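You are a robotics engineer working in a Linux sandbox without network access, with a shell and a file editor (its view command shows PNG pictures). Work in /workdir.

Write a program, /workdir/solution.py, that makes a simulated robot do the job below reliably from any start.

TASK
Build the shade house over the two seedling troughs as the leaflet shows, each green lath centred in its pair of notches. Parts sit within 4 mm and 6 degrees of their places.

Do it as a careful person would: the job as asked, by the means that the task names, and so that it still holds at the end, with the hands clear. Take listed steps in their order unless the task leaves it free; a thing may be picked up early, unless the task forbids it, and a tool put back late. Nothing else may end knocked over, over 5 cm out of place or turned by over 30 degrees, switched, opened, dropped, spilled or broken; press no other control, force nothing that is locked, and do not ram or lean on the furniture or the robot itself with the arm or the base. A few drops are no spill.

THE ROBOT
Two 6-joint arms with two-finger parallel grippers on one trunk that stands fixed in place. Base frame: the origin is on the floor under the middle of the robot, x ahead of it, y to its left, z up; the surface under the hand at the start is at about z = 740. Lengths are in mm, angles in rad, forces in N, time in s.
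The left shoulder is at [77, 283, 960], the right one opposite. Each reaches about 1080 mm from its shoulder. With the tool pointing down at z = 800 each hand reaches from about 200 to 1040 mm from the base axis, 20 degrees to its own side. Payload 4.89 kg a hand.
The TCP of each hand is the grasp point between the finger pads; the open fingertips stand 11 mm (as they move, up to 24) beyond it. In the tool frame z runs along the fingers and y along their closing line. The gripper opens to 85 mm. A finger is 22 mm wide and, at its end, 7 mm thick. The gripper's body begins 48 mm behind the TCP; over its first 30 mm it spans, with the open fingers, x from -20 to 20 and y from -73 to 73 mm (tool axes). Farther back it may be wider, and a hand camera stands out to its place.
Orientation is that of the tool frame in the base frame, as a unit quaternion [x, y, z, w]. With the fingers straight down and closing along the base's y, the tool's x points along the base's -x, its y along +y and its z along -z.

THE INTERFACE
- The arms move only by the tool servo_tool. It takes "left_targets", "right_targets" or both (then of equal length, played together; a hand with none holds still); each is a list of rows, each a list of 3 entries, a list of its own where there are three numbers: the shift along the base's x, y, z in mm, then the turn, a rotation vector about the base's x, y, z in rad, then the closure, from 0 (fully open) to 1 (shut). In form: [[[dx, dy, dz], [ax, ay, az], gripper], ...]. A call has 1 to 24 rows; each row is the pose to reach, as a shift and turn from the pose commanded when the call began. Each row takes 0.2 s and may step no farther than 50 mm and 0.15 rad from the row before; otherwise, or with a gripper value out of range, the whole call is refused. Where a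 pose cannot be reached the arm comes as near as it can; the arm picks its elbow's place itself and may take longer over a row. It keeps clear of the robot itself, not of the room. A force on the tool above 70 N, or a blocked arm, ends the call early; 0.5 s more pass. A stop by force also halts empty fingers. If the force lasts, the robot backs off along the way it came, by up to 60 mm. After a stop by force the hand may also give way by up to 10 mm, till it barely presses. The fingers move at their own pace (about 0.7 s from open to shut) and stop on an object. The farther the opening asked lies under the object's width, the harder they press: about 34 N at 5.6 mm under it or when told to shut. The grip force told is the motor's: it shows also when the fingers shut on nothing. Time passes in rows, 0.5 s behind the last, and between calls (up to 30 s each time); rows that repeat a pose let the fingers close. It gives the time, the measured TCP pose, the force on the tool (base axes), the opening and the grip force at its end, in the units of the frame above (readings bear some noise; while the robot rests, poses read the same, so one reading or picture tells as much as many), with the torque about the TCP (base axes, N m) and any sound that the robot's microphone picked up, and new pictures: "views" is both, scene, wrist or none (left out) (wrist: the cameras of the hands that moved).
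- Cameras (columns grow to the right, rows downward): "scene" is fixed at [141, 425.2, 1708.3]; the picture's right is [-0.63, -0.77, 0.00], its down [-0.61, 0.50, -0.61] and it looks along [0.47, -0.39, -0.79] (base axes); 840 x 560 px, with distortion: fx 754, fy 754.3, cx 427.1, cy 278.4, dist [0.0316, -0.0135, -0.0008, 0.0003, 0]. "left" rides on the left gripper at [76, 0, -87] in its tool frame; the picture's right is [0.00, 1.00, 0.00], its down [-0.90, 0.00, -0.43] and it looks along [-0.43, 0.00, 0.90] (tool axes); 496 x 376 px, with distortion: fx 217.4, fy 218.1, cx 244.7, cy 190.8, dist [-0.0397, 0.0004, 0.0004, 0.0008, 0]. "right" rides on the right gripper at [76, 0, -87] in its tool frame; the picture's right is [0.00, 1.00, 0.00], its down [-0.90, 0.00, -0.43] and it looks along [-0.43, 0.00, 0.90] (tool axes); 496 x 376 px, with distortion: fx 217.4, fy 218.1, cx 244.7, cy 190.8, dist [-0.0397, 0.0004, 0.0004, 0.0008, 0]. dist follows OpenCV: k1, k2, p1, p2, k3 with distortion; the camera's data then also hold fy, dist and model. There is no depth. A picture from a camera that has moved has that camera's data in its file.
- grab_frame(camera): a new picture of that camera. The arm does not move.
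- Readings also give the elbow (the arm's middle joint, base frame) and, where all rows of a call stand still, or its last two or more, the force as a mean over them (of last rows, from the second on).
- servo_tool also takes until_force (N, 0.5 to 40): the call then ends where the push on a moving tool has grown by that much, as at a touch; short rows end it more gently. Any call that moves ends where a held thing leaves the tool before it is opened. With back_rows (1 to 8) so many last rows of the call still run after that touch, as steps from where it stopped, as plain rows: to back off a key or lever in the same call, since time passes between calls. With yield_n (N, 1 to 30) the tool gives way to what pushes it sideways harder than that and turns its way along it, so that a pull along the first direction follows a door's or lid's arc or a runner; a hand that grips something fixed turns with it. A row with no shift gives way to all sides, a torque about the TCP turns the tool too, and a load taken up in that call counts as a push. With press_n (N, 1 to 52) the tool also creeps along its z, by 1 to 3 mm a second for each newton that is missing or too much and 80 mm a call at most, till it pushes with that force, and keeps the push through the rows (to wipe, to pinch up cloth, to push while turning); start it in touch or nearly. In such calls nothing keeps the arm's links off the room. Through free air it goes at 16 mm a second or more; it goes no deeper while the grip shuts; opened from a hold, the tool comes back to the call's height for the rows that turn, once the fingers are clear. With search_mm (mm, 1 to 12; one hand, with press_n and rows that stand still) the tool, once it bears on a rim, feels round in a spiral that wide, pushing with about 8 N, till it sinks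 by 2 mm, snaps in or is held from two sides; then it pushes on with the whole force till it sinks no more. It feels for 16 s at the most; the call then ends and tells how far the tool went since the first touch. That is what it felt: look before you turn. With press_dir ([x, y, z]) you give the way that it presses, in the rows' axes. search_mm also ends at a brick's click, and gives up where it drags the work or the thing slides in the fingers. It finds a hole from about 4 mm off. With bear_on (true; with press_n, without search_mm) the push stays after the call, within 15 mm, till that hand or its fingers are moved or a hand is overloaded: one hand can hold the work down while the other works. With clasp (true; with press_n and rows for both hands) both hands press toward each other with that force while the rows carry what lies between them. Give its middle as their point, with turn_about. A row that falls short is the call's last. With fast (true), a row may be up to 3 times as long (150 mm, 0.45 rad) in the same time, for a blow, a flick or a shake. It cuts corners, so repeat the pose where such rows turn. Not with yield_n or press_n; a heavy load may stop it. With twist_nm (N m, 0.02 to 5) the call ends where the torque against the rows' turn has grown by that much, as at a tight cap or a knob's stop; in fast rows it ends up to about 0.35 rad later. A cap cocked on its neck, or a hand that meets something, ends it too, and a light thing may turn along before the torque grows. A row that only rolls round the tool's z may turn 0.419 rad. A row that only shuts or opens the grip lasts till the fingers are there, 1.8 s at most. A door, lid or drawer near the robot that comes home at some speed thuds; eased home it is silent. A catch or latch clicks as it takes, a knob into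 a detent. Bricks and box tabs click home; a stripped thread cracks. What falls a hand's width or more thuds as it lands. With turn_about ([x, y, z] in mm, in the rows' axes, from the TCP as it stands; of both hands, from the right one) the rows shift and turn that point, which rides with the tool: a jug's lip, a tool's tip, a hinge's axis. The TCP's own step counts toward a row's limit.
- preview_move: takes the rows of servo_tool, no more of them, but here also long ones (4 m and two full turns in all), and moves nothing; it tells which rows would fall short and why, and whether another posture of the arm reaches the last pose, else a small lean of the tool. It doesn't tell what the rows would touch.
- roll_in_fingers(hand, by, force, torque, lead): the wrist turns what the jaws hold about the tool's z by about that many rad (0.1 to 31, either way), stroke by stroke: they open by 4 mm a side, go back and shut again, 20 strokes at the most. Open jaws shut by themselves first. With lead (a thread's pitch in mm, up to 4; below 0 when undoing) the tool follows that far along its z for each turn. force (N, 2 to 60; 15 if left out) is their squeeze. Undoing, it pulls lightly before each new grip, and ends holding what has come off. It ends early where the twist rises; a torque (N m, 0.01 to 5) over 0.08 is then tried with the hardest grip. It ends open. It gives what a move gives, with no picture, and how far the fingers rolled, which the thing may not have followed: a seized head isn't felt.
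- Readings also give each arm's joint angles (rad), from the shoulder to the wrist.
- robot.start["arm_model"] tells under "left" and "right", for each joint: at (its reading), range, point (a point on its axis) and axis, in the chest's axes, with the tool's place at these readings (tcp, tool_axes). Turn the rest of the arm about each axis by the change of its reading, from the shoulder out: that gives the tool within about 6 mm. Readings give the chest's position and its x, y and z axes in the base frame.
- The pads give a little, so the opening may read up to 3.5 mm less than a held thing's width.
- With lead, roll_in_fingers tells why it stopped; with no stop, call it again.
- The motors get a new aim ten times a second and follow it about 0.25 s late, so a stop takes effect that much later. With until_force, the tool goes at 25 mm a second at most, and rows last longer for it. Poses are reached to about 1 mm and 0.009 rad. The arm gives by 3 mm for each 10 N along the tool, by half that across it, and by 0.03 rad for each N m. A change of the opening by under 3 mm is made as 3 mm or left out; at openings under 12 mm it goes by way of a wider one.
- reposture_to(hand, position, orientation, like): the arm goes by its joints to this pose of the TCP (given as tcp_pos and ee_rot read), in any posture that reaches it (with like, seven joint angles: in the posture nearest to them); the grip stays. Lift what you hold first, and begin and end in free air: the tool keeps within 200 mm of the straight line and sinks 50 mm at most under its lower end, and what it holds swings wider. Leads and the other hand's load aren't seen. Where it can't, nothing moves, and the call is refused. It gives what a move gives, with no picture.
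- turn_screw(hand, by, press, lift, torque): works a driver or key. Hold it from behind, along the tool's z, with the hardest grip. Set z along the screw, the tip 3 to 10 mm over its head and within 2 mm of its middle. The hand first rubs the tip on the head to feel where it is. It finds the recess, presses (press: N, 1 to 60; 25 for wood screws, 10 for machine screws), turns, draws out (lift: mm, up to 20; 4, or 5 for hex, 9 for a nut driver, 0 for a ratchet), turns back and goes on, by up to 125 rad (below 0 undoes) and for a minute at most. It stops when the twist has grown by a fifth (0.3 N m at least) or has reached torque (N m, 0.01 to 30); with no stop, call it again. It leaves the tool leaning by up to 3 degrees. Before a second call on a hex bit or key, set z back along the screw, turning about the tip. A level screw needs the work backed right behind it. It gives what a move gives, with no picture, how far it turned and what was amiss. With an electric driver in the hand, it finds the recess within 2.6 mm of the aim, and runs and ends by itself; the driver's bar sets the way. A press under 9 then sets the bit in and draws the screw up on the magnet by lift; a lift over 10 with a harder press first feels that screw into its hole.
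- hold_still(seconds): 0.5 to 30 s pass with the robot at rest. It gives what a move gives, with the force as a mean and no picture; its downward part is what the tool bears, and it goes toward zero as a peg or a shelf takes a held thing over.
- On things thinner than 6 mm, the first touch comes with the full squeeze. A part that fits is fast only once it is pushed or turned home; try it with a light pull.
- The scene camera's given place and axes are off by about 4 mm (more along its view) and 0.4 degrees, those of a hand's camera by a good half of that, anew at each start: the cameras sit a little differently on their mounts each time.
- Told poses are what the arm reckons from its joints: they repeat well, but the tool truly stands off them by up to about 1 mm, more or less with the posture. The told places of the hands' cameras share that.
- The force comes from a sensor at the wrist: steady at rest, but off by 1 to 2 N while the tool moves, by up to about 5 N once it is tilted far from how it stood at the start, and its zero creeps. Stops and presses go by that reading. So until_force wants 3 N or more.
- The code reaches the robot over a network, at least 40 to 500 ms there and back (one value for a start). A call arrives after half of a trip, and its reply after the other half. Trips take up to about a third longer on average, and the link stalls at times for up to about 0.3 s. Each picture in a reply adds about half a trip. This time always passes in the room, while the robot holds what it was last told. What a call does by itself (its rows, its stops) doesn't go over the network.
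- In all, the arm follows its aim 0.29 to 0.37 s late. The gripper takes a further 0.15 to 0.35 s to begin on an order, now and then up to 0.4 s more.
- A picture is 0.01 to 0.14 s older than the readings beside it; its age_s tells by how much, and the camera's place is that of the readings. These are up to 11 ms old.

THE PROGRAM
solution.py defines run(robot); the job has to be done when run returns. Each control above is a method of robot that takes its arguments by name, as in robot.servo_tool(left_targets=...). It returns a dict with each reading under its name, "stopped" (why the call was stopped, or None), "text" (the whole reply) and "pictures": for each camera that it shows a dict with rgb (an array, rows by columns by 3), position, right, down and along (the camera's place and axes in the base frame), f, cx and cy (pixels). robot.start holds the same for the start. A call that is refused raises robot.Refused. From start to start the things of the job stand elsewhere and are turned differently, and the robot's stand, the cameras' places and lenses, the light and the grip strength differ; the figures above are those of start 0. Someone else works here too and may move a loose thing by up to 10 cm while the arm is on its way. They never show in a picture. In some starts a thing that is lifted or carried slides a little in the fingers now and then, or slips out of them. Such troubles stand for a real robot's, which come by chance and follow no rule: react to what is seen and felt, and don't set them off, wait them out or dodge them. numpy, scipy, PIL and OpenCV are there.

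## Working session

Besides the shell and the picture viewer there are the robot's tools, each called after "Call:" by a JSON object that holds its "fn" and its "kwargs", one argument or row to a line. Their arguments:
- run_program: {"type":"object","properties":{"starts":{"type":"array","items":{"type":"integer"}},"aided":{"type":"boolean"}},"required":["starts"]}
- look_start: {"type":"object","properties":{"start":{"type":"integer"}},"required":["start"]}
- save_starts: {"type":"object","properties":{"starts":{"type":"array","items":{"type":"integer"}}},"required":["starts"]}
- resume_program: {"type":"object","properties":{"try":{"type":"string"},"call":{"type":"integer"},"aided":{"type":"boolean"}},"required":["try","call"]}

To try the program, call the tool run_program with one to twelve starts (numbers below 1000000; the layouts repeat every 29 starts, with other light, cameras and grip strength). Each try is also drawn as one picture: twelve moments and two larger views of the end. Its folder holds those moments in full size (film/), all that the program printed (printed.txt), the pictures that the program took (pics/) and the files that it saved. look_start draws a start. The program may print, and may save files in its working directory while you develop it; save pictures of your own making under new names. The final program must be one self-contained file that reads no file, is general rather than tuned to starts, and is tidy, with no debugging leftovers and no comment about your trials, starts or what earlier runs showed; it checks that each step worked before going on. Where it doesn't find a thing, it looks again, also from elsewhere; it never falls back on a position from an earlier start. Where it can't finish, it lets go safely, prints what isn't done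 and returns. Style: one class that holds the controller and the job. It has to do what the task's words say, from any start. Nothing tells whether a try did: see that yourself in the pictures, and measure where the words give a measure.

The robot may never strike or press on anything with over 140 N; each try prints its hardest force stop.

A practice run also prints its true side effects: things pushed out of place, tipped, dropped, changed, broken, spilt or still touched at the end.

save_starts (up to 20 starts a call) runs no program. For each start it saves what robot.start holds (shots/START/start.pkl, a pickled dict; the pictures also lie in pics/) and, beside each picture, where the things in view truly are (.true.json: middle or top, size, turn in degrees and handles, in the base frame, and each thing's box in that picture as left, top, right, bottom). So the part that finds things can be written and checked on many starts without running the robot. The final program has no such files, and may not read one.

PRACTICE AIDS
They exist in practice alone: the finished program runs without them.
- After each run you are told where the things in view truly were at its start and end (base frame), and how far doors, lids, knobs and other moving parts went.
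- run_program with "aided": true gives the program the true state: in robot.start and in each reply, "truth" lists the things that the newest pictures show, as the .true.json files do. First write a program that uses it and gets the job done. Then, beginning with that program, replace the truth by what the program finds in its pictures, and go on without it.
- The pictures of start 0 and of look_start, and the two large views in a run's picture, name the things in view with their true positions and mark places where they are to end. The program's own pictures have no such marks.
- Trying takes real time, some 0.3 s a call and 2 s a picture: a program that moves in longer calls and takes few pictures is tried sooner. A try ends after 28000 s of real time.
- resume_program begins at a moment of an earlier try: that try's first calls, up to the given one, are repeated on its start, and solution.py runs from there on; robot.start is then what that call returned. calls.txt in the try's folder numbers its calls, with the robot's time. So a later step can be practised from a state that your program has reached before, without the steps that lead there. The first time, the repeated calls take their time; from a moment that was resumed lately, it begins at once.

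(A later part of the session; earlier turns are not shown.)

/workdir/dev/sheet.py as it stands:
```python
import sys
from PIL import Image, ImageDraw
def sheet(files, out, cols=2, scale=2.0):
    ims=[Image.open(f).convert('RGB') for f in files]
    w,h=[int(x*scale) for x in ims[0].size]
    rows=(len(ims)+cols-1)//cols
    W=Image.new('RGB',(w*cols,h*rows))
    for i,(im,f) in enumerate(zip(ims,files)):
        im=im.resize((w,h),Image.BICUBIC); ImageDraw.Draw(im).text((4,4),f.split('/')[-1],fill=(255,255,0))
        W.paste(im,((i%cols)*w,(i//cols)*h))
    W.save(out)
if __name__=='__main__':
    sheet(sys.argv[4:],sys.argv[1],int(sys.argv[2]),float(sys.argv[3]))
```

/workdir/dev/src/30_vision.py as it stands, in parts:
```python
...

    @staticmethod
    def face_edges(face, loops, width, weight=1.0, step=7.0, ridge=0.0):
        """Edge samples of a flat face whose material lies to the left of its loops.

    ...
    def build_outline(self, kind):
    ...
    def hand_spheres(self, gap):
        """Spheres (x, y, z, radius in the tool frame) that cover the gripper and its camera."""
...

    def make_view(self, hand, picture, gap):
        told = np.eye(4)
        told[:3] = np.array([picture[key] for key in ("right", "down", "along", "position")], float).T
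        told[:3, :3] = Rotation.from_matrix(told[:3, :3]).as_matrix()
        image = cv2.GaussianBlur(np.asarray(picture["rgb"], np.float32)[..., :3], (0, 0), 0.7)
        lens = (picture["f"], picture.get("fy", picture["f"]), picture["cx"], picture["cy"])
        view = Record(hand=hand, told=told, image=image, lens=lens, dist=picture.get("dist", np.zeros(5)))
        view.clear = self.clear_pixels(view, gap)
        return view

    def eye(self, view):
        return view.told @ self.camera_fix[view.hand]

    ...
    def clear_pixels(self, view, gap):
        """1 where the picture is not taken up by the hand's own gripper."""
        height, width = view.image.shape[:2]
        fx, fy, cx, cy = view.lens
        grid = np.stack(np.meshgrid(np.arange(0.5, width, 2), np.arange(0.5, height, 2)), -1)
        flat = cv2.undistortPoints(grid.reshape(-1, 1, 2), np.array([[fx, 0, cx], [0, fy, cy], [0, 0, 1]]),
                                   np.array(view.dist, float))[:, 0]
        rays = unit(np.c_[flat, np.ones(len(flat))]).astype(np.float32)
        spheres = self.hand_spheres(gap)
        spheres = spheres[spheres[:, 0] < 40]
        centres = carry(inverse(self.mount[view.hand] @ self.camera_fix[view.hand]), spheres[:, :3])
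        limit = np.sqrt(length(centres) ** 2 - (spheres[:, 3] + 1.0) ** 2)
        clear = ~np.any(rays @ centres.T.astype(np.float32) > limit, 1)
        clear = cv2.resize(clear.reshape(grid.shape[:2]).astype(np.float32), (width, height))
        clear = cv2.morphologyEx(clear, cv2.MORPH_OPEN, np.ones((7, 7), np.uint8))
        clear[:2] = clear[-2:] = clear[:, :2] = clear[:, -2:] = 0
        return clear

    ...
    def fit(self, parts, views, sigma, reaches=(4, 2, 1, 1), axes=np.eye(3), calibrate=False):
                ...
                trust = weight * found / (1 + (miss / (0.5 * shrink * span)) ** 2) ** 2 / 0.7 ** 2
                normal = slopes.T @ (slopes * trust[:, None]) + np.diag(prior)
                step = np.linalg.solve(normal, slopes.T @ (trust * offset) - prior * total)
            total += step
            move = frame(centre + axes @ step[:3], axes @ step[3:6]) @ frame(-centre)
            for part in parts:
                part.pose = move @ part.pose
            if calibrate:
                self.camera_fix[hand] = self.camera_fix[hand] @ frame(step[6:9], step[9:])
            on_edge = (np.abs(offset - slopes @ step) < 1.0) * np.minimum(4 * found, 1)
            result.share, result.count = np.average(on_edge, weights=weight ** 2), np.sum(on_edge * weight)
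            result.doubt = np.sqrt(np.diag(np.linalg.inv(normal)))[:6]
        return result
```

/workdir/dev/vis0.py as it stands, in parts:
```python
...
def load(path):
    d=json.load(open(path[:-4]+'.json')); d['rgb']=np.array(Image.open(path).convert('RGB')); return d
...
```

View /workdir/v/a.png

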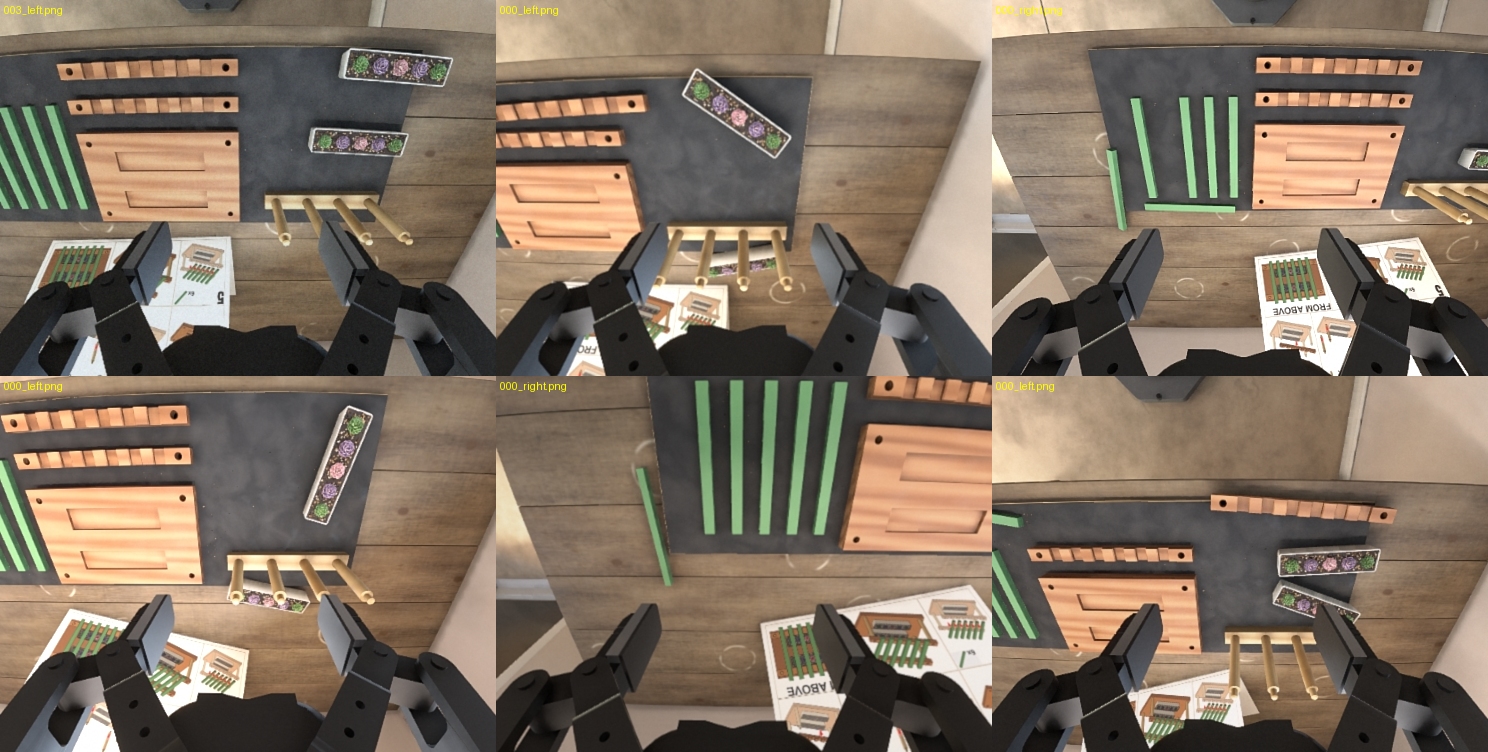

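```bash
cd /workdir; df -h . | tail -1; python - <<'EOF'
import pickle
L=pickle.load(open('runs/005_start0/log.pkl','rb'))
t,h,l,r=L[8]
print(l.keys()); print(l['text']); print(r.keys(), r['text'][:300])
import json,glob
for f in glob.glob('shots/0/pics/000_scene.true.json')+glob.glob('shots/13/pics/*.true.json'):
    for t in json.load(open(f))['things']:
        if 'leaflet' in t['name']: print(t)
EOF
cat runs/005_start0/printed.txt | tail -5 | cut -c1-300; ls runs/005_start0/pics | head -8
```

```text
/dev/vda        252G  1.6G   80G   2% /
dict_keys(['stopped', 'text', 'time', 'left_tcp_pos', 'left_ee_rot', 'left_wrist_force', 'left_mean force', 'left_moment', 'left_finger_gap', 'left_gripper_force', 'left_joint angles', 'left_elbow', 'right_tcp_pos', 'right_ee_rot', 'right_wrist_force', 'right_mean force', 'right_moment', 'right_finger_gap', 'right_gripper_force', 'right_joint angles', 'right_elbow', "left joints allow a turn about the tool's z of", 'chest position', 'chest axes', 'truth'])
time: 62.2
left_tcp_pos: [550.2, 119.8, 1000.0]
left_ee_rot: [0.706, 0.708, -0.001, 0.001]
left_wrist_force: [0.6, -0.3, -0.1]
left_mean force: [0.63, -0.24, -0.06]
left_moment: [0.05, 0.08, -0.01]
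left_finger_gap: 50.5
left_gripper_force: 0.1
left_joint angles: [0.312, 0.213, 0.0, 1.705, 1.92, 1.567, -1.257]
left_elbow: [143.0, 386.3, 1374.9]
right_tcp_pos: [549.7, -130.0, 1039.7]
right_ee_rot: [-0.605, 0.607, 0.365, 0.365]
right_wrist_force: [0.7, -1.2, -0.9]
right_mean force: [0.84, -1.24, -0.78]
right_moment: [0.18, 0.01, 0.02]
right_finger_gap: 85.3
right_gripper_force: 0.2
right_joint angles: [-0.12, 0.11, 0.0, 2.018, 1.908, 0.501, -1.819]
right_elbow: [107.0, -419.0, 1382.0]
left joints allow a turn about the tool's z of: [1.745, -4.189]
chest position: [0.0, 0.0, 960.1]
chest axes: [[1.0, 0.0, 0.0], [0.0, 1.0, 0.0], [0.0, 0.0, 1.0]]
dict_keys(['stopped', 'text', 'taken', 'truth', 'pictures']) taken
{'name': 'shade house leaflet', 'centre': [929.0, -90.0, 873.0], 'size': [420.0, 193.0, 265.0], 'yaw': -88.0, 'tilt': 0, 'foot_top_z': [740.0, 1005.0], 'box': [210, 6, 488, 296]}
{'name': 'shade house leaflet', 'centre': [883.0, -42.0, 873.0], 'size': [420.0, 193.0, 265.0], 'yaw': -84.0, 'tilt': 0, 'foot_top_z': [740.0, 1005.0], 'box': [484, 105, 800, 372]}
{'name': 'shade house leaflet', 'centre': [883.0, -42.0, 873.0], 'size': [420.0, 193.0, 265.0], 'yaw': -84.0, 'tilt': 0, 'foot_top_z': [740.0, 1005.0], 'box': [178, 217, 460, 395]}
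{'name': 'shade house leaflet', 'centre': [883.0, -42.0, 873.0], 'size': [420.0, 193.0, 265.0], 'yaw': -84.0, 'tilt': 0, 'foot_top_z': [740.0, 1005.0], 'box': [-16, 191, 154, 391]}
chest axes: [[1.0, 0.0, 0.0002], [0.0, 1.0, 0.0001], [-0.0002, -0.0001, 1.0]]
[{'name': 'seedling trough', 'centre': [495.0, 376.0, 772.0], 'size': [160.0, 40.0, 40.0], 'yaw': 87.0, 'tilt': 0, 'foot_top_z': [752.0, 792.0]}, {'name': 'seedling trough', 'centre': [607.0, 340.0, 772.0], 'size': [160.0, 40.0, 40.0], 'yaw': 87.0, 'tilt': 0, 'foot_top_z': [752.0, 792.0]}, {'name': 
 left t 126.7 pos [610.6, 120.1, 867.5] err [0.1 0.1 0. ] [0.    0.    0.022] F [-0.4, -0.1, 0.1] M [0.0, -0.06, -0.02] gap 29.6 0.1 q [0.283, 0.475, 0.0, 1.719, 2.192, 1.571, 0.304]
 left t 128.6 pos [610.1, 120.3, 944.0] err [-0.4  0.3 -3.5] [0.    0.    0.006] F [-0.2, 0.3, -0.3] M [-0.05, -0.03, 0.0] gap 29.6 0.2 q [0.283, 0.38, 0.0, 1.635, 2.014, 1.571, 0.286]
[{'name': 'seedling trough', 'centre': [495.0, 376.0, 772.0], 'size': [160.0, 40.0, 40.0], 'yaw': 87.0, 'tilt': 0, 'foot_top_z': [752.0, 792.0]}, {'name': 'seedling trough', 'centre': [607.0, 340.0, 772.0], 'size': [160.0, 40.0, 40.0], 'yaw': 87.0, 'tilt': 0, 'foot_top_z': [752.0, 792.0]}, {'name': 
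000_left.json
000_left.png
000_right.json
000_right.png
000_scene.json
000_scene.png
009_left.json
009_left.png
```

```bash
cd /workdir; cat > dev/src/10_head.py <<'EOF'
"""Builds the shade house: troughs, posts, beams and laths, in the leaflet's order.

Lengths are in mm. Poses are 4x4 matrices in the base frame. A part's own frame has its
origin in the part's middle, x along its length and z out of its upper face.
"""
import itertools
from types import SimpleNamespace as Record

import cv2
import numpy as np
from scipy.spatial.transform import Rotation

SIDE = {"left": 1, "right": -1}
UPPER_ARM, FOREARM, WRIST_OFFSET, WRIST_LINK, HAND_LENGTH = 425.0, 392.0, 134.0, 100.0, 242.0
OPEN = 85.0
TABLE_Z = 740.0
SIZE = {
    "board": (860.0, 320.0, 12.0),
    "rack": (220.0, 30.0, 18.0),
    "leaflet": (420.0, 297.0, 2.0),
    "floor": (280.0, 176.0, 20.0),
    "trough": (160.0, 40.0, 30.0),
    "post": (138.0, 18.0, 18.0),
    "beam": (280.0, 22.0, 18.0),
    "lath": (200.0, 16.0, 11.0),
}
HOLE_X, HOLE_Y, RECESS_Y = 122.0, 70.0, 38.0
RECESS_DEPTH, NOTCH_DEPTH, TENON, PLANT_HEIGHT = 6.0, 6.0, 14.0, 10.0
NOTCHES = (-90.0, -54.0, -18.0, 18.0, 54.0, 90.0)
UP = np.array([0.0, 0.0, 1.0])
TOOL_DOWN = np.diag([-1.0, 1.0, -1.0, 1.0])


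def frame(at=(0, 0, 0), turn=(0, 0, 0)):
    """The pose with this origin and this rotation vector."""
    pose = np.eye(4)
    pose[:3, :3] = cv2.Rodrigues(np.array(turn, float))[0]
    pose[:3, 3] = at
    return pose


def spin(axis, degrees):
    return frame(turn=np.eye(3)["xyz".index(axis)] * np.radians(degrees))


def inverse(pose):
    result = np.eye(4)
    result[:3, :3] = pose[:3, :3].T
    result[:3, 3] = -pose[:3, 3] @ pose[:3, :3]
    return result


def carry(pose, points):
    return points @ pose[:3, :3].T + pose[:3, 3]


def turn_of(pose):
    return Rotation.from_matrix(pose[:3, :3]).as_rotvec()


def length(vectors):
    return np.linalg.norm(vectors, axis=-1)


def unit(vectors):
    return vectors / np.maximum(length(vectors), 1e-9)[..., None]


def raised(pose, height):
    return frame((0, 0, height)) @ pose


def apart(first, second):
    """The distance in mm and the angle in degrees between two poses."""
    return length(first[:3, 3] - second[:3, 3]), np.degrees(length(turn_of(first @ inverse(second))))


def tool_at(place, yaw=0.0, pitch=0.0):
    """The tool pointing down, pitched toward its camera's side and then turned about the vertical."""
    return frame(place) @ spin("z", yaw) @ spin("y", pitch) @ TOOL_DOWN


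def rectangle(x0, x1, y0, y1):
    return [(x0, y0), (x1, y0), (x1, y1), (x0, y1)]


def circle(centre, radius, sides=16):
    """Corners, anticlockwise, of a polygon whose sides touch the circle."""
    angles = np.arange(sides) * 2 * np.pi / sides
    return np.add(centre, np.c_[np.cos(angles), np.sin(angles)] * radius / np.cos(np.pi / sides))


class ShadeHouseBuilder:
    """Finds the parts with the hand cameras, plans the grips and builds the house."""

    def __init__(self, robot):
        self.robot = robot
        self.outlines = {kind: self.build_outline(kind) for kind in SIZE}
        self.hand_shapes = {}
        self.parts = []
        self.hands = {}
        for name, side in SIDE.items():
            base = np.add(robot.start["chest position"], robot.start["arm_model"][name]["point"][0])
            self.hands[name] = Record(name=name, side=side, base=base, opening=OPEN, load=None, grip=None,
                                      mounts=[], mount=None, camera_fix=np.eye(4))
        self.take_readings(robot.start)

EOF
cat > dev/src/20_arm.py <<'EOF'
    # ---------------------------------------------------------- reach and room

    @staticmethod
    def posture(hand, tools):
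        """Where the arm lies for these tool poses, and how awkward that is (inf: out of reach)."""
        tools = np.array(tools).reshape(-1, 4, 4)
        along = tools[:, :3, 2]
        wrist = tools[:, :3, 3] - HAND_LENGTH * along
        away = (wrist - hand.base)[:, :2]
        heading = np.arctan2(away[:, 1], away[:, 0]) + hand.side * np.arcsin(np.minimum(WRIST_OFFSET / length(away), 1))
        axis = np.c_[-np.sin(heading), np.cos(heading), 0 * heading]
        link = np.cross(along, axis)
        bend, link = length(link), unit(link)
        knuckle = wrist - WRIST_LINK * link
        reach = knuckle + hand.side * WRIST_OFFSET * axis - hand.base
        stretch = length(reach)
        forward = (stretch ** 2 + UPPER_ARM ** 2 - FOREARM ** 2) / (2 * stretch)
        rise = np.sqrt(np.maximum(UPPER_ARM ** 2 - forward ** 2, 0))
        elbow = unit(reach) * forward[:, None] + np.cross(unit(reach), axis) * rise[:, None]
        roll = np.arctan2(np.sum(np.cross(link, tools[:, :3, 0]) * along, 1), -np.sum(link * tools[:, :3, 0], 1))
        across = -hand.side * np.minimum(hand.side * tools[:, 1, 3], hand.side * wrist[:, 1]) * hand.side
        effort = (np.maximum(stretch - 740, 0) / 35) ** 2 + 0.1 * roll ** 2 + np.maximum(across, 0) / 300
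        effort[(stretch > 806) | (stretch < 260) | (bend < 0.45) | (np.abs(roll) > 2.9) | (across > 300)] = np.inf
        joints = [wrist, knuckle] + [hand.base + reach + share * (elbow - reach) for share in (0, 0.25, 0.5)]
        return Record(effort=effort, yaw=heading + roll, joints=np.vstack(joints))

    def robot_spheres(self, hand, tools, gap):
        """Spheres (x, y, z, radius) that cover the hand, wrist and forearm at all these tool poses."""
        shape, joints = self.hand_spheres(gap), self.posture(hand, tools).joints
        return np.vstack([self.swept(shape, tools), np.c_[joints, np.full(len(joints), 62.0)]])

    @staticmethod
    def swept(spheres, poses):
        return np.vstack([np.c_[carry(pose, spheres[:, :3]), spheres[:, 3]] for pose in poses])

    @staticmethod
    def part_spheres(kind):
        x, y, z = np.array(SIZE[kind]) / 2
        radius = min(y, z, 9.0)
        steps = [np.linspace(radius - half, half - radius, int(np.ceil(2 * half / radius)) - 1) for half in (x, y, z)]
        return np.array([(*place, radius) for place in itertools.product(*steps)])

    def clearance(self, spheres, things, enough=40.0):
        """The least distance from the spheres to the table and the things, up to enough."""
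        least = min(enough, np.min(spheres[:, 2] - spheres[:, 3]) - TABLE_Z)
        low, high = spheres[:, :3] - spheres[:, 3:], spheres[:, :3] + spheres[:, 3:]
        for pose, half, radius in itertools.chain(*map(self.solids, things)):
            extent = np.abs(pose[:3, :3]) @ half + radius + max(least, 0)
            near = spheres[np.all((low < pose[:3, 3] + extent) & (high > pose[:3, 3] - extent), 1)]
            if len(near):
                beyond = np.abs(carry(inverse(pose), near[:, :3])) - half
                distance = length(np.maximum(beyond, 0)) + np.minimum(beyond.max(1), 0)
                least = min(least, np.min(distance - near[:, 3]) - radius)
        return least

    def between(self, hand, start, goal, stride=45.0):
        """Even steps from start to goal, turning the way round that the wrist allows."""
        ends = []
        for pose, near in zip((start, goal), self.posture(hand, [start, goal]).yaw):
            lean = unit(np.cross(pose[:3, 2], UP)) * np.arccos(np.clip(-pose[2, 2], -1, 1))
            level = frame(turn=-lean) @ pose @ TOOL_DOWN
            yaw = near + (np.arctan2(level[1, 0], level[0, 0]) - near + np.pi) % (2 * np.pi) - np.pi
            ends.append(np.r_[pose[:3, 3], lean, yaw])
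        change = ends[1] - ends[0]
        count = int(max(length(change[:3]) / stride, (length(change[3:6]) + abs(change[6])) / 0.11)) + 1
        steps = np.linspace(*ends, count + 1)[1:]
        return [frame(step[:3], step[3:6]) @ frame(turn=step[6] * UP) @ TOOL_DOWN for step in steps]

    def route(self, hand, start, goal, gap, load=None, grip=None):
        """Corners of the lowest free way up, across and down to the goal; None if there is none."""
        things = [thing for thing in self.things() if thing is not load]

        def free(first, second, margin):
            tools = [first] + self.between(hand, first, second, 15.0)
            if not np.isfinite(self.posture(hand, tools).effort[1:]).all():
                return False
            spheres = self.robot_spheres(hand, tools, gap)
            if load is not None and margin > 0:
                spheres = np.vstack([spheres, self.swept(self.part_spheres(load.kind), np.array(tools) @ inverse(grip))])
            return self.clearance(spheres, things, margin + 1) >= margin

        lowest = max(start[2, 3], goal[2, 3])
        for top in np.arange(lowest, max(lowest + 1, 1160), 15.0):
            first, last = (raised(pose, top - pose[2, 3]) for pose in (start, goal))
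            steps = self.between(hand, first, last)
            detours = [[frame((-back, 0, 0)) @ steps[len(steps) // 2]] for back in (100, 200)] if top > 950 else []
            for via in [[]] + detours:
                corners = [first] + via + [last]
                if all(free(a, b, 14.0) for a, b in zip(corners, corners[1:])):
                    return corners + [goal] if free(start, first, -1.0) and free(last, goal, -1.0) else None
        return None

    # ------------------------------------------------------------------ moving

    def take_readings(self, reply):
        for name, hand in self.hands.items():
            hand.tool = frame(reply[name + "_tcp_pos"], Rotation.from_quat(reply[name + "_ee_rot"]).as_rotvec())
            hand.gap = reply[name + "_finger_gap"]

    def play(self, hand, tools, **options):
        """Sends the tool through these poses; returns why it was stopped, or None."""
        closure = float(np.clip(1 - hand.opening / OPEN, 0, 1))
        for first in range(0, len(tools), 24):
            rows = [[(tool[:3, 3] - hand.tool[:3, 3]).tolist(), turn_of(tool @ inverse(hand.tool)).tolist(), closure]
                    for tool in tools[first:first + 24]]
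            reply = self.robot.servo_tool(**{hand.name + "_targets": rows}, **options)
            self.take_readings(reply)
            if reply["stopped"]:
                return reply["stopped"]
        return None

    def glide(self, hand, goal, stride=45.0, **options):
        """Goes straight to the goal; returns why it was stopped, or None."""
        return self.play(hand, self.between(hand, hand.tool, goal, stride), **options)

    def set_opening(self, hand, opening):
        hand.opening = opening
        self.play(hand, [hand.tool] * 3)

    def travel(self, hand, goal):
        """Goes round everything to the goal and tells whether it got there."""
        for _ in range(2):
            corners = self.route(hand, hand.tool, goal, max(hand.gap, hand.opening), hand.load, hand.grip)
            if corners is None:
                return False
            for corner in corners:
                if max(apart(hand.tool, corner)) > 1.5 and self.glide(hand, corner):
                    return False
            if max(apart(hand.tool, goal)) < 3:
                return True
        return False

    def park(self, hand):
        return self.travel(hand, tool_at((400, 430 * hand.side, 1060)))

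EOF
sed -i 's/across = -hand.side \* np.minimum(hand.side \* tools\[:, 1, 3\], hand.side \* wrist\[:, 1\]) \* hand.side/across = -np.minimum(hand.side * tools[:, 1, 3], hand.side * wrist[:, 1])/' dev/src/20_arm.py
python - <<'EOF'
import re
p='/workdir/dev/src/30_vision.py'
s=open(p).read()
s=s.replace('''    def make_view(self, hand, picture, gap):
        told = np.eye(4)
''','''    def look(self, hand):
        """Takes a picture with the hand's camera, whose place also tells the tool's pose best."""
        self.play(hand, [hand.tool])
        picture = self.robot.grab_frame(camera=hand.name)["pictures"][hand.name]
        told = np.eye(4)
''')
s=s.replace('''        view.clear = self.clear_pixels(view, gap)
        return view
''','''        hand.mounts.append(inverse(hand.tool) @ told)
        mounts = np.array(hand.mounts)
        hand.mount = frame(mounts[:, :3, 3].mean(0), Rotation.from_matrix(mounts[:, :3, :3]).mean().as_rotvec())
        hand.tool = told @ inverse(hand.mount)
        view.clear = self.clear_pixels(view, hand.gap)
        return view
''')
s=s.replace('''    def eye(self, view):
        return view.told @ self.camera_fix[view.hand]''','''    @staticmethod
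    def eye(view):
        return view.told @ view.hand.camera_fix''')
s=s.replace("inverse(self.mount[view.hand] @ self.camera_fix[view.hand])","inverse(view.hand.mount @ view.hand.camera_fix)")
s=s.replace("self.camera_fix[hand] = self.camera_fix[hand] @ frame(step[6:9], step[9:])","hand.camera_fix = hand.camera_fix @ frame(step[6:9], step[9:])")
open(p,'w').write(s)
EOF
cat > dev/src/35_things.py <<'EOF'
    def things(self):
        return [part for part in self.parts if part.pose is not None]

EOF
cat > dev/build.py <<'EOF'
import sys,glob
def source():
    return ''.join(open(f).read() for f in sorted(glob.glob('/workdir/dev/src/*.py')))
if __name__=='__main__':
    s=source()
    for extra in sys.argv[1:]: s+='\n\n'+open(extra).read()
    open('/workdir/solution.py','w').write(s)
EOF
cat > dev/t3.py <<'EOF'
import sys,pickle; sys.path.insert(0,'dev')
from build import source
exec(source())
np.set_printoptions(precision=2,suppress=True,linewidth=200)
L=pickle.load(open('runs/004_start0/log.pkl','rb'))+pickle.load(open('runs/005_start0/log.pkl','rb'))
b=ShadeHouseBuilder(Record(start=pickle.load(open('shots/0/start.pkl','rb'))))
for t,h,l,r in L[::3]:
    b.take_readings(l); hand=b.hands[h]; p=b.posture(hand,hand.tool); q=l[h+'_joint angles']
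    level=hand.tool@TOOL_DOWN
    el=p.joints[2]+(p.joints[4]-p.joints[2])*2
    print(h,p.effort,'yaw',np.degrees(p.yaw),np.degrees(np.arctan2(level[1,0],level[0,0])).round(),'q6',q[6],'roll',p.yaw+hand.side*q[0],el-l[h+'_elbow'])
print([len(b.part_spheres(k)) for k in ('trough','post','beam','lath')],len(b.hand_spheres(30)))
EOF
python dev/t3.py
```

```text
left [0.01] yaw [0.11] 0.0 q6 0.243 roll [0.24] [ 1.61  6.65 -0.05]
left [0.01] yaw [0.11] 0.0 q6 0.281 roll [0.28] [2.35 6.53 0.4 ]
left [0.01] yaw [0.11] 0.0 q6 0.368 roll [0.37] [2.77 6.07 0.49]
left [0.] yaw [-0.11] -0.0 q6 -0.105 roll [-0.11] [-0.43  7.39 -0.16]
left [inf] yaw [2.55] 0.0 q6 -0.279 roll [-0.28] [-1.99  6.92  0.22]
left [0.] yaw [0.19] -0.0 q6 -0.021 roll [-0.02] [0.45 6.67 0.35]
left [0.02] yaw [0.11] 0.0 q6 0.428 roll [0.43] [ 3.67  6.33 -0.44]
left [0.56] yaw [-159.61] -160.0 q6 -2.36 roll [-2.36] [ 3.37  6.63 -0.07]
right [0.33] yaw [97.27] 90.0 q6 -1.819 roll [1.82] [-0.48 -6.59  0.51]
right [0.33] yaw [97.28] 90.0 q6 -1.819 roll [1.82] [-0.51 -6.59  0.51]
left [0.01] yaw [-0.11] -0.0 q6 0.312 roll [0.31] [2.49 7.   0.6 ]
left [0.] yaw [-0.11] -0.0 q6 0.113 roll [0.12] [0.56 6.71 0.34]
left [0.01] yaw [-0.11] -0.0 q6 0.283 roll [0.28] [2.26 7.12 0.54]
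right [0.19] yaw [85.9] 90.0 q6 -1.377 roll [1.38] [ 0.63 -7.33  0.35]
left [0.01] yaw [1.15] 1.0 q6 0.304 roll [0.3] [1.81 6.8  0.28]
right [0.19] yaw [86.06] 90.0 q6 -1.377 roll [1.38] [ 0.84 -7.44  0.22]
[204, 15, 62, 72] 345
```

```bash
cd /workdir; ls dev/src; sed -i 's/(stretch < 260)/(stretch < 190)/' dev/src/20_arm.py; python dev/t3.py | sed -n 5p
cat > dev/rec.py <<'EOF'
import pickle, time, traceback, atexit
class Recorder:
    def __init__(s, robot):
        s._r = robot; s.start = robot.start; s.Refused = robot.Refused; s.log = [('start', {}, robot.start)]
    def __getattr__(s, name):
        def call(**kw):
            r = getattr(s._r, name)(**kw); s.log.append((name, kw, r)); return r
        return call
    def save(s):
        out = []
        for name, kw, r in s.log:
            r = dict(r)
            if r.get('pictures'):
                r['pictures'] = {k: dict(p, rgb=cv2.imencode('.png', np.ascontiguousarray(p['rgb']))[1]) for k, p in r['pictures'].items()}
            out.append((name, kw, r))
        pickle.dump(out, open('rec.pkl', 'wb'))
EOF
cat > dev/survey_run.py <<'EOF'
def run(robot):
    rec = Recorder(robot)
    try:
        b = ShadeHouseBuilder(rec)
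        for hand in b.hands.values():
            b.glide(hand, raised(hand.tool, 1060 - hand.tool[2, 3]))
        for hand in b.hands.values():
            b.park(hand)
        for hand in b.hands.values():
            for x, y, pitch in ((540, 380, 0), (830, 360, -8), (850, 70, -12), (560, 60, 0)):
                ok = b.travel(hand, tool_at((x, y * hand.side, 1060), 0, pitch))
                if not ok: print('no way', hand.name, x, y, hand.tool[:3, 3])
                b.look(hand)
            b.park(hand)
    finally:
        rec.save()
EOF
python dev/build.py dev/rec.py dev/survey_run.py; python -c "
import sys; sys.path.insert(0,'dev')
exec(open('solution.py').read())
print(tool_at((0,0,0),0,-10)[:3,2])"
```

```text
10_head.py
20_arm.py
30_vision.py
35_things.py
left [inf] yaw [2.55] 0.0 q6 -0.279 roll [-0.28] [-1.99  6.92  0.22]
[ 0.17364818  0.         -0.98480775]
```

Call:
{"fn": "run_program", "kwargs": {
  "starts": [2,4,8,11,13,17,20,21]
}}

```text
start 2: the program ran to its end; ended at 42 s after 30 calls; force stops 0; side effects: none; picture: runs/006_start2/film.png
truly, at the start (base frame, mm): seedling trough middle [528.0, 448.0, 772.0], turned 40.0 degrees; seedling trough middle [598.0, 305.0, 772.0], turned -14.0 degrees; round post middle [725.0, 438.0, 825.0], turned -90.0 degrees; round post middle [725.0, 378.0, 825.0], turned -90.0 degrees; round post middle [725.0, 318.0, 825.0], turned -90.0 degrees; round post middle [725.0, 258.0, 825.0], turned -90.0 degrees; notched beam middle [549.0, 48.0, 761.0], turned -90.0 degrees; notched beam middle [441.0, 87.0, 751.0], turned -93.0 degrees; green lath middle [645.0, -132.0, 757.0], turned -90.0 degrees; green lath middle [645.0, -176.0, 757.0], turned -90.0 degrees; green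 lath middle [645.0, -220.0, 757.0], turned -90.0 degrees; green lath middle [645.0, -264.0, 757.0], turned -90.0 degrees; green lath middle [645.0, -308.0, 757.0], turned -90.0 degrees; green lath middle [656.0, -354.0, 757.0], turned -90.0 degrees; shade house floor middle [680.0, 48.0, 762.0], turned -90.0 degrees; black potting board middle [625.0, 48.0, 755.0], turned -90.0 degrees
truly, at the end (base frame, mm): seedling trough middle [528.0, 448.0, 772.0], turned 40.0 degrees; seedling trough middle [598.0, 305.0, 772.0], turned -14.0 degrees; round post middle [725.0, 438.0, 825.0], turned -90.0 degrees; round post middle [725.0, 378.0, 825.0], turned -90.0 degrees; round post middle [725.0, 318.0, 825.0], turned -90.0 degrees; round post middle [725.0, 258.0, 825.0], turned -90.0 degrees; notched beam middle [549.0, 48.0, 761.0], turned -90.0 degrees; notched beam middle [441.0, 87.0, 751.0], turned -93.0 degrees; green lath middle [645.0, -132.0, 757.0], turned -90.0 degrees; green lath middle [645.0, -176.0, 757.0], turned -90.0 degrees; green lath middle [645.0, -220.0, 757.0], turned -90.0 degrees; green lath middle [645.0, -264.0, 757.0], turned -90.0 degrees; green lath middle [645.0, -308.0, 757.0], turned -90.0 degrees; green lath middle [656.0, -354.0, 757.0], turned -90.0 degrees

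start 4: the program ran to its end; ended at 42 s after 31 calls; force stops 0; side effects: none; picture: runs/006_start4/film.png
truly, at the start (base frame, mm): seedling trough middle [393.0, 325.0, 772.0], turned 60.0 degrees; seedling trough middle [710.0, 365.0, 768.0], turned 116.0 degrees; round post middle [625.0, 438.0, 825.0], turned -90.0 degrees; round post middle [625.0, 378.0, 825.0], turned -90.0 degrees; round post middle [625.0, 318.0, 825.0], turned -90.0 degrees; round post middle [625.0, 258.0, 825.0], turned -90.0 degrees; notched beam middle [449.0, 48.0, 761.0], turned -90.0 degrees; notched beam middle [396.0, 48.0, 761.0], turned -90.0 degrees; green lath middle [545.0, -132.0, 757.0], turned -90.0 degrees; green lath middle [545.0, -176.0, 757.0], turned -90.0 degrees; green lath middle [545.0, -220.0, 757.0], turned -90.0 degrees; green lath middle [545.0, -264.0, 757.0], turned -90.0 degrees; green lath middle [545.0, -308.0, 757.0], turned -90.0 degrees; green lath middle [545.0, -352.0, 757.0], turned -90.0 degrees; shade house floor middle [580.0, 48.0, 762.0], turned -90.0 degrees; black potting board middle [525.0, 48.0, 755.0], turned -90.0 degrees
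truly, at the end (base frame, mm): seedling trough middle [393.0, 325.0, 772.0], turned 60.0 degrees; seedling trough middle [710.0, 365.0, 768.0], turned 116.0 degrees; round post middle [625.0, 438.0, 825.0], turned -90.0 degrees; round post middle [625.0, 378.0, 825.0], turned -90.0 degrees; round post middle [625.0, 318.0, 825.0], turned -90.0 degrees; round post middle [625.0, 258.0, 825.0], turned -90.0 degrees; notched beam middle [449.0, 48.0, 761.0], turned -90.0 degrees; notched beam middle [396.0, 48.0, 761.0], turned -90.0 degrees; green lath middle [545.0, -132.0, 757.0], turned -90.0 degrees; green lath middle [545.0, -176.0, 757.0], turned -90.0 degrees; green lath middle [545.0, -220.0, 757.0], turned -90.0 degrees; green lath middle [545.0, -264.0, 757.0], turned -90.0 degrees; green lath middle [545.0, -308.0, 757.0], turned -90.0 degrees; green lath middle [545.0, -352.0, 757.0], turned -90.0 degrees

start 8: the program ran to its end; ended at 44 s after 30 calls; force stops 0; side effects: none; picture: runs/006_start8/film.png
truly, at the start (base frame, mm): seedling trough middle [471.0, 496.0, 772.0], turned 60.0 degrees; seedling trough middle [606.0, 472.0, 772.0], turned -92.0 degrees; round post middle [675.0, 488.0, 825.0], turned -90.0 degrees; round post middle [675.0, 428.0, 825.0], turned -90.0 degrees; round post middle [675.0, 368.0, 825.0], turned -90.0 degrees; round post middle [675.0, 308.0, 825.0], turned -90.0 degrees; notched beam middle [499.0, 98.0, 761.0], turned -90.0 degrees; notched beam middle [446.0, 98.0, 761.0], turned -90.0 degrees; green lath middle [595.0, -82.0, 757.0], turned -90.0 degrees; green lath middle [595.0, -126.0, 757.0], turned -90.0 degrees; green lath middle [595.0, -170.0, 757.0], turned -90.0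 degrees; green lath middle [721.0, -180.0, 757.0], turned 178.0 degrees; green lath middle [595.0, -258.0, 757.0], turned -90.0 degrees; green lath middle [687.0, -338.0, 755.0], turned -100.0 degrees; shade house floor middle [630.0, 98.0, 762.0], turned -90.0 degrees; black potting board middle [575.0, 98.0, 755.0], turned -90.0 degrees
truly, at the end (base frame, mm): seedling trough middle [471.0, 496.0, 772.0], turned 60.0 degrees; seedling trough middle [606.0, 472.0, 772.0], turned -92.0 degrees; round post middle [675.0, 488.0, 825.0], turned -90.0 degrees; round post middle [675.0, 428.0, 825.0], turned -90.0 degrees; round post middle [675.0, 368.0, 825.0], turned -90.0 degrees; round post middle [675.0, 308.0, 825.0], turned -90.0 degrees; notched beam middle [499.0, 98.0, 761.0], turned -90.0 degrees; notched beam middle [446.0, 98.0, 761.0], turned -90.0 degrees; green lath middle [595.0, -82.0, 757.0], turned -90.0 degrees; green lath middle [595.0, -126.0, 757.0], turned -90.0 degrees; green lath middle [595.0, -170.0, 757.0], turned -90.0 degrees; green lath middle [721.0, -180.0, 757.0], turned 178.0 degrees; green lath middle [595.0, -258.0, 757.0], turned -90.0 degrees; green lath middle [687.0, -338.0, 755.0], turned -100.0 degrees

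start 11: the program ran to its end; ended at 45 s after 30 calls; force stops 0; side effects: none; picture: runs/006_start11/film.png
truly, at the start (base frame, mm): seedling trough middle [617.0, 321.0, 772.0], turned -124.0 degrees; seedling trough middle [897.0, 326.0, 769.0], turned -74.0 degrees; round post middle [825.0, 388.0, 825.0], turned -90.0 degrees; round post middle [825.0, 328.0, 825.0], turned -90.0 degrees; round post middle [825.0, 268.0, 825.0], turned -90.0 degrees; round post middle [825.0, 208.0, 825.0], turned -90.0 degrees; notched beam middle [649.0, -2.0, 761.0], turned -90.0 degrees; notched beam middle [604.0, 45.0, 761.0], turned 92.0 degrees; green lath middle [745.0, -182.0, 757.0], turned -90.0 degrees; green lath middle [745.0, -226.0, 757.0], turned -90.0 degrees; green lath middle [745.0, -270.0, 757.0], turned -90.0 degrees; green lath middle [745.0, -314.0, 757.0], turned -90.0 degrees; green lath middle [772.0, -361.0, 757.0], turned -84.0 degrees; green lath middle [745.0, -402.0, 757.0], turned -90.0 degrees; black potting board middle [725.0, -2.0, 755.0], turned -90.0 degrees; shade house floor middle [780.0, -2.0, 762.0], turned -90.0 degrees
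truly, at the end (base frame, mm): seedling trough middle [617.0, 321.0, 772.0], turned -124.0 degrees; seedling trough middle [897.0, 326.0, 769.0], turned -74.0 degrees; round post middle [825.0, 388.0, 825.0], turned -90.0 degrees; round post middle [825.0, 328.0, 825.0], turned -90.0 degrees; round post middle [825.0, 268.0, 825.0], turned -90.0 degrees; round post middle [825.0, 208.0, 825.0], turned -90.0 degrees; notched beam middle [649.0, -2.0, 761.0], turned -90.0 degrees; notched beam middle [604.0, 45.0, 761.0], turned 92.0 degrees; green lath middle [745.0, -182.0, 757.0], turned -90.0 degrees; green lath middle [745.0, -226.0, 757.0], turned -90.0 degrees; green lath middle [745.0, -270.0, 757.0], turned -90.0 degrees; green lath middle [745.0, -314.0, 757.0], turned -90.0 degrees; green lath middle [772.0, -361.0, 757.0], turned -84.0 degrees; green lath middle [745.0, -402.0, 757.0], turned -90.0 degrees

start 13: the program ran to its end; ended at 41 s after 30 calls; force stops 0; side effects: none; picture: runs/006_start13/film.png
truly, at the start (base frame, mm): seedling trough middle [524.0, 323.0, 772.0], turned 26.0 degrees; seedling trough middle [733.0, 424.0, 772.0], turned -89.0 degrees; round post middle [675.0, 438.0, 825.0], turned -90.0 degrees; round post middle [675.0, 378.0, 825.0], turned -90.0 degrees; round post middle [675.0, 318.0, 825.0], turned -90.0 degrees; round post middle [675.0, 258.0, 825.0], turned -90.0 degrees; notched beam middle [499.0, 48.0, 761.0], turned -90.0 degrees; notched beam middle [428.0, 64.0, 761.0], turned 89.0 degrees; green lath middle [642.0, -140.0, 757.0], turned -93.0 degrees; green lath middle [595.0, -176.0, 757.0], turned -90.0 degrees; green lath middle [636.0, -214.0, 757.0], turned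 -93.0 degrees; green lath middle [595.0, -264.0, 757.0], turned -90.0 degrees; green lath middle [595.0, -308.0, 757.0], turned -90.0 degrees; green lath middle [595.0, -352.0, 757.0], turned -90.0 degrees; shade house floor middle [630.0, 48.0, 762.0], turned -90.0 degrees; shade house leaflet middle [883.0, -42.0, 873.0], turned -84.0 degrees
truly, at the end (base frame, mm): seedling trough middle [524.0, 323.0, 772.0], turned 26.0 degrees; seedling trough middle [733.0, 424.0, 772.0], turned -89.0 degrees; round post middle [675.0, 438.0, 825.0], turned -90.0 degrees; round post middle [675.0, 378.0, 825.0], turned -90.0 degrees; round post middle [675.0, 318.0, 825.0], turned -90.0 degrees; round post middle [675.0, 258.0, 825.0], turned -90.0 degrees; notched beam middle [499.0, 48.0, 761.0], turned -90.0 degrees; notched beam middle [428.0, 64.0, 761.0], turned 89.0 degrees; green lath middle [642.0, -140.0, 757.0], turned -93.0 degrees; green lath middle [595.0, -176.0, 757.0], turned -90.0 degrees; green lath middle [636.0, -214.0, 757.0], turned -93.0 degrees; green lath middle [595.0, -264.0, 757.0], turned -90.0 degrees; green lath middle [595.0, -308.0, 757.0], turned -90.0 degrees; green lath middle [595.0, -352.0, 757.0], turned -90.0 degrees

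start 17: the program ran to its end; ended at 49 s after 30 calls; force stops 0; side effects: none; picture: runs/006_start17/film.png
truly, at the start (base frame, mm): seedling trough middle [502.0, 359.0, 772.0], turned -165.0 degrees; seedling trough middle [723.0, 253.0, 772.0], turned 86.0 degrees; round post middle [675.0, 338.0, 825.0], turned -90.0 degrees; round post middle [675.0, 278.0, 825.0], turned -90.0 degrees; round post middle [675.0, 218.0, 825.0], turned -90.0 degrees; round post middle [675.0, 158.0, 825.0], turned -90.0 degrees; notched beam middle [499.0, -52.0, 761.0], turned -90.0 degrees; notched beam middle [431.0, 9.0, 761.0], turned -81.0 degrees; green lath middle [595.0, -232.0, 757.0], turned -90.0 degrees; green lath middle [595.0, -276.0, 757.0], turned -90.0 degrees; green lath middle [595.0, -320.0, 757.0], turned -90.0 degrees; green lath middle [595.0, -364.0, 757.0], turned -90.0 degrees; green lath middle [595.0, -408.0, 757.0], turned -90.0 degrees; green lath middle [697.0, -500.0, 748.0], turned 95.0 degrees; shade house floor middle [630.0, -52.0, 762.0], turned -90.0 degrees; black potting board middle [575.0, -52.0, 755.0], turned -90.0 degrees
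truly, at the end (base frame, mm): seedling trough middle [502.0, 359.0, 772.0], turned -165.0 degrees; seedling trough middle [723.0, 253.0, 772.0], turned 86.0 degrees; round post middle [675.0, 338.0, 825.0], turned -90.0 degrees; round post middle [675.0, 278.0, 825.0], turned -90.0 degrees; round post middle [675.0, 218.0, 825.0], turned -90.0 degrees; round post middle [675.0, 158.0, 825.0], turned -90.0 degrees; notched beam middle [499.0, -52.0, 761.0], turned -90.0 degrees; notched beam middle [431.0, 9.0, 761.0], turned -81.0 degrees; green lath middle [595.0, -232.0, 757.0], turned -90.0 degrees; green lath middle [595.0, -276.0, 757.0], turned -90.0 degrees; green lath middle [595.0, -320.0, 757.0], turned -90.0 degrees; green lath middle [595.0, -364.0, 757.0], turned -90.0 degrees; green lath middle [595.0, -408.0, 757.0], turned -90.0 degrees; green lath middle [697.0, -500.0, 748.0], turned 95.0 degrees

start 20: the program ran to its end; ended at 47 s after 31 calls; force stops 0; side effects: none; picture: runs/006_start20/film.png
truly, at the start (base frame, mm): seedling trough middle [569.0, 306.0, 772.0], turned 165.0 degrees; seedling trough middle [799.0, 216.0, 769.0], turned 75.0 degrees; round post middle [725.0, 338.0, 825.0], turned -90.0 degrees; round post middle [725.0, 278.0, 825.0], turned -90.0 degrees; round post middle [725.0, 218.0, 825.0], turned -90.0 degrees; round post middle [725.0, 158.0, 825.0], turned -90.0 degrees; notched beam middle [549.0, -52.0, 761.0], turned -90.0 degrees; notched beam middle [496.0, -52.0, 761.0], turned -90.0 degrees; green lath middle [645.0, -232.0, 757.0], turned -90.0 degrees; green lath middle [645.0, -276.0, 757.0], turned -90.0 degrees; green lath middle [645.0, -320.0, 757.0], turned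 -90.0 degrees; green lath middle [645.0, -364.0, 757.0], turned -90.0 degrees; green lath middle [645.0, -408.0, 757.0], turned -90.0 degrees; green lath middle [614.0, -443.0, 757.0], turned -88.0 degrees; shade house floor middle [680.0, -52.0, 762.0], turned -90.0 degrees; black potting board middle [625.0, -52.0, 755.0], turned -90.0 degrees
truly, at the end (base frame, mm): seedling trough middle [569.0, 306.0, 772.0], turned 165.0 degrees; seedling trough middle [799.0, 216.0, 769.0], turned 75.0 degrees; round post middle [725.0, 338.0, 825.0], turned -90.0 degrees; round post middle [725.0, 278.0, 825.0], turned -90.0 degrees; round post middle [725.0, 218.0, 825.0], turned -90.0 degrees; round post middle [725.0, 158.0, 825.0], turned -90.0 degrees; notched beam middle [549.0, -52.0, 761.0], turned -90.0 degrees; notched beam middle [496.0, -52.0, 761.0], turned -90.0 degrees; green lath middle [645.0, -232.0, 757.0], turned -90.0 degrees; green lath middle [645.0, -276.0, 757.0], turned -90.0 degrees; green lath middle [645.0, -320.0, 757.0], turned -90.0 degrees; green lath middle [645.0, -364.0, 757.0], turned -90.0 degrees; green lath middle [645.0, -408.0, 757.0], turned -90.0 degrees; green lath middle [614.0, -443.0, 757.0], turned -88.0 degrees

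start 21: the program ran to its end; ended at 46 s after 30 calls; force stops 0; side effects: none; picture: runs/006_start21/film.png
truly, at the start (base frame, mm): seedling trough middle [606.0, 458.0, 772.0], turned -86.0 degrees; seedling trough middle [695.0, 455.0, 772.0], turned 68.0 degrees; round post middle [775.0, 488.0, 825.0], turned -90.0 degrees; round post middle [775.0, 428.0, 825.0], turned -90.0 degrees; round post middle [775.0, 368.0, 825.0], turned -90.0 degrees; round post middle [775.0, 308.0, 825.0], turned -90.0 degrees; notched beam middle [599.0, 98.0, 761.0], turned -90.0 degrees; notched beam middle [524.0, 412.0, 761.0], turned -94.0 degrees; green lath middle [527.0, -145.0, 757.0], turned 170.0 degrees; green lath middle [695.0, -126.0, 757.0], turned -90.0 degrees; green lath middle [695.0, -170.0, 757.0], turned -90.0 degrees; green lath middle [695.0, -214.0, 757.0], turned -90.0 degrees; green lath middle [695.0, -258.0, 757.0], turned -90.0 degrees; green lath middle [593.0, -298.0, 757.0], turned 93.0 degrees; black potting board middle [675.0, 98.0, 755.0], turned -90.0 degrees; shade house floor middle [730.0, 98.0, 762.0], turned -90.0 degrees
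truly, at the end (base frame, mm): seedling trough middle [606.0, 458.0, 772.0], turned -86.0 degrees; seedling trough middle [695.0, 455.0, 772.0], turned 68.0 degrees; round post middle [775.0, 488.0, 825.0], turned -90.0 degrees; round post middle [775.0, 428.0, 825.0], turned -90.0 degrees; round post middle [775.0, 368.0, 825.0], turned -90.0 degrees; round post middle [775.0, 308.0, 825.0], turned -90.0 degrees; notched beam middle [599.0, 98.0, 761.0], turned -90.0 degrees; notched beam middle [524.0, 412.0, 761.0], turned -94.0 degrees; green lath middle [527.0, -145.0, 757.0], turned 170.0 degrees; green lath middle [695.0, -126.0, 757.0], turned -90.0 degrees; green lath middle [695.0, -170.0, 757.0], turned -90.0 degrees; green lath middle [695.0, -214.0, 757.0], turned -90.0 degrees; green lath middle [695.0, -258.0, 757.0], turned -90.0 degrees; green lath middle [593.0, -298.0, 757.0], turned 93.0 degrees
```

```bash
cd /workdir; ls runs/006_start11; cat runs/006_start*/printed.txt; python dev/sheet.py v/a.png 4 0.8 $(ls runs/006_start11/pics/*.png | grep -v 000_) $(ls runs/006_start4/pics/*.png | grep -v 000_)
```

```text
calls.txt
film
film.png
pics
printed.txt
rec.pkl
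solution.py
```

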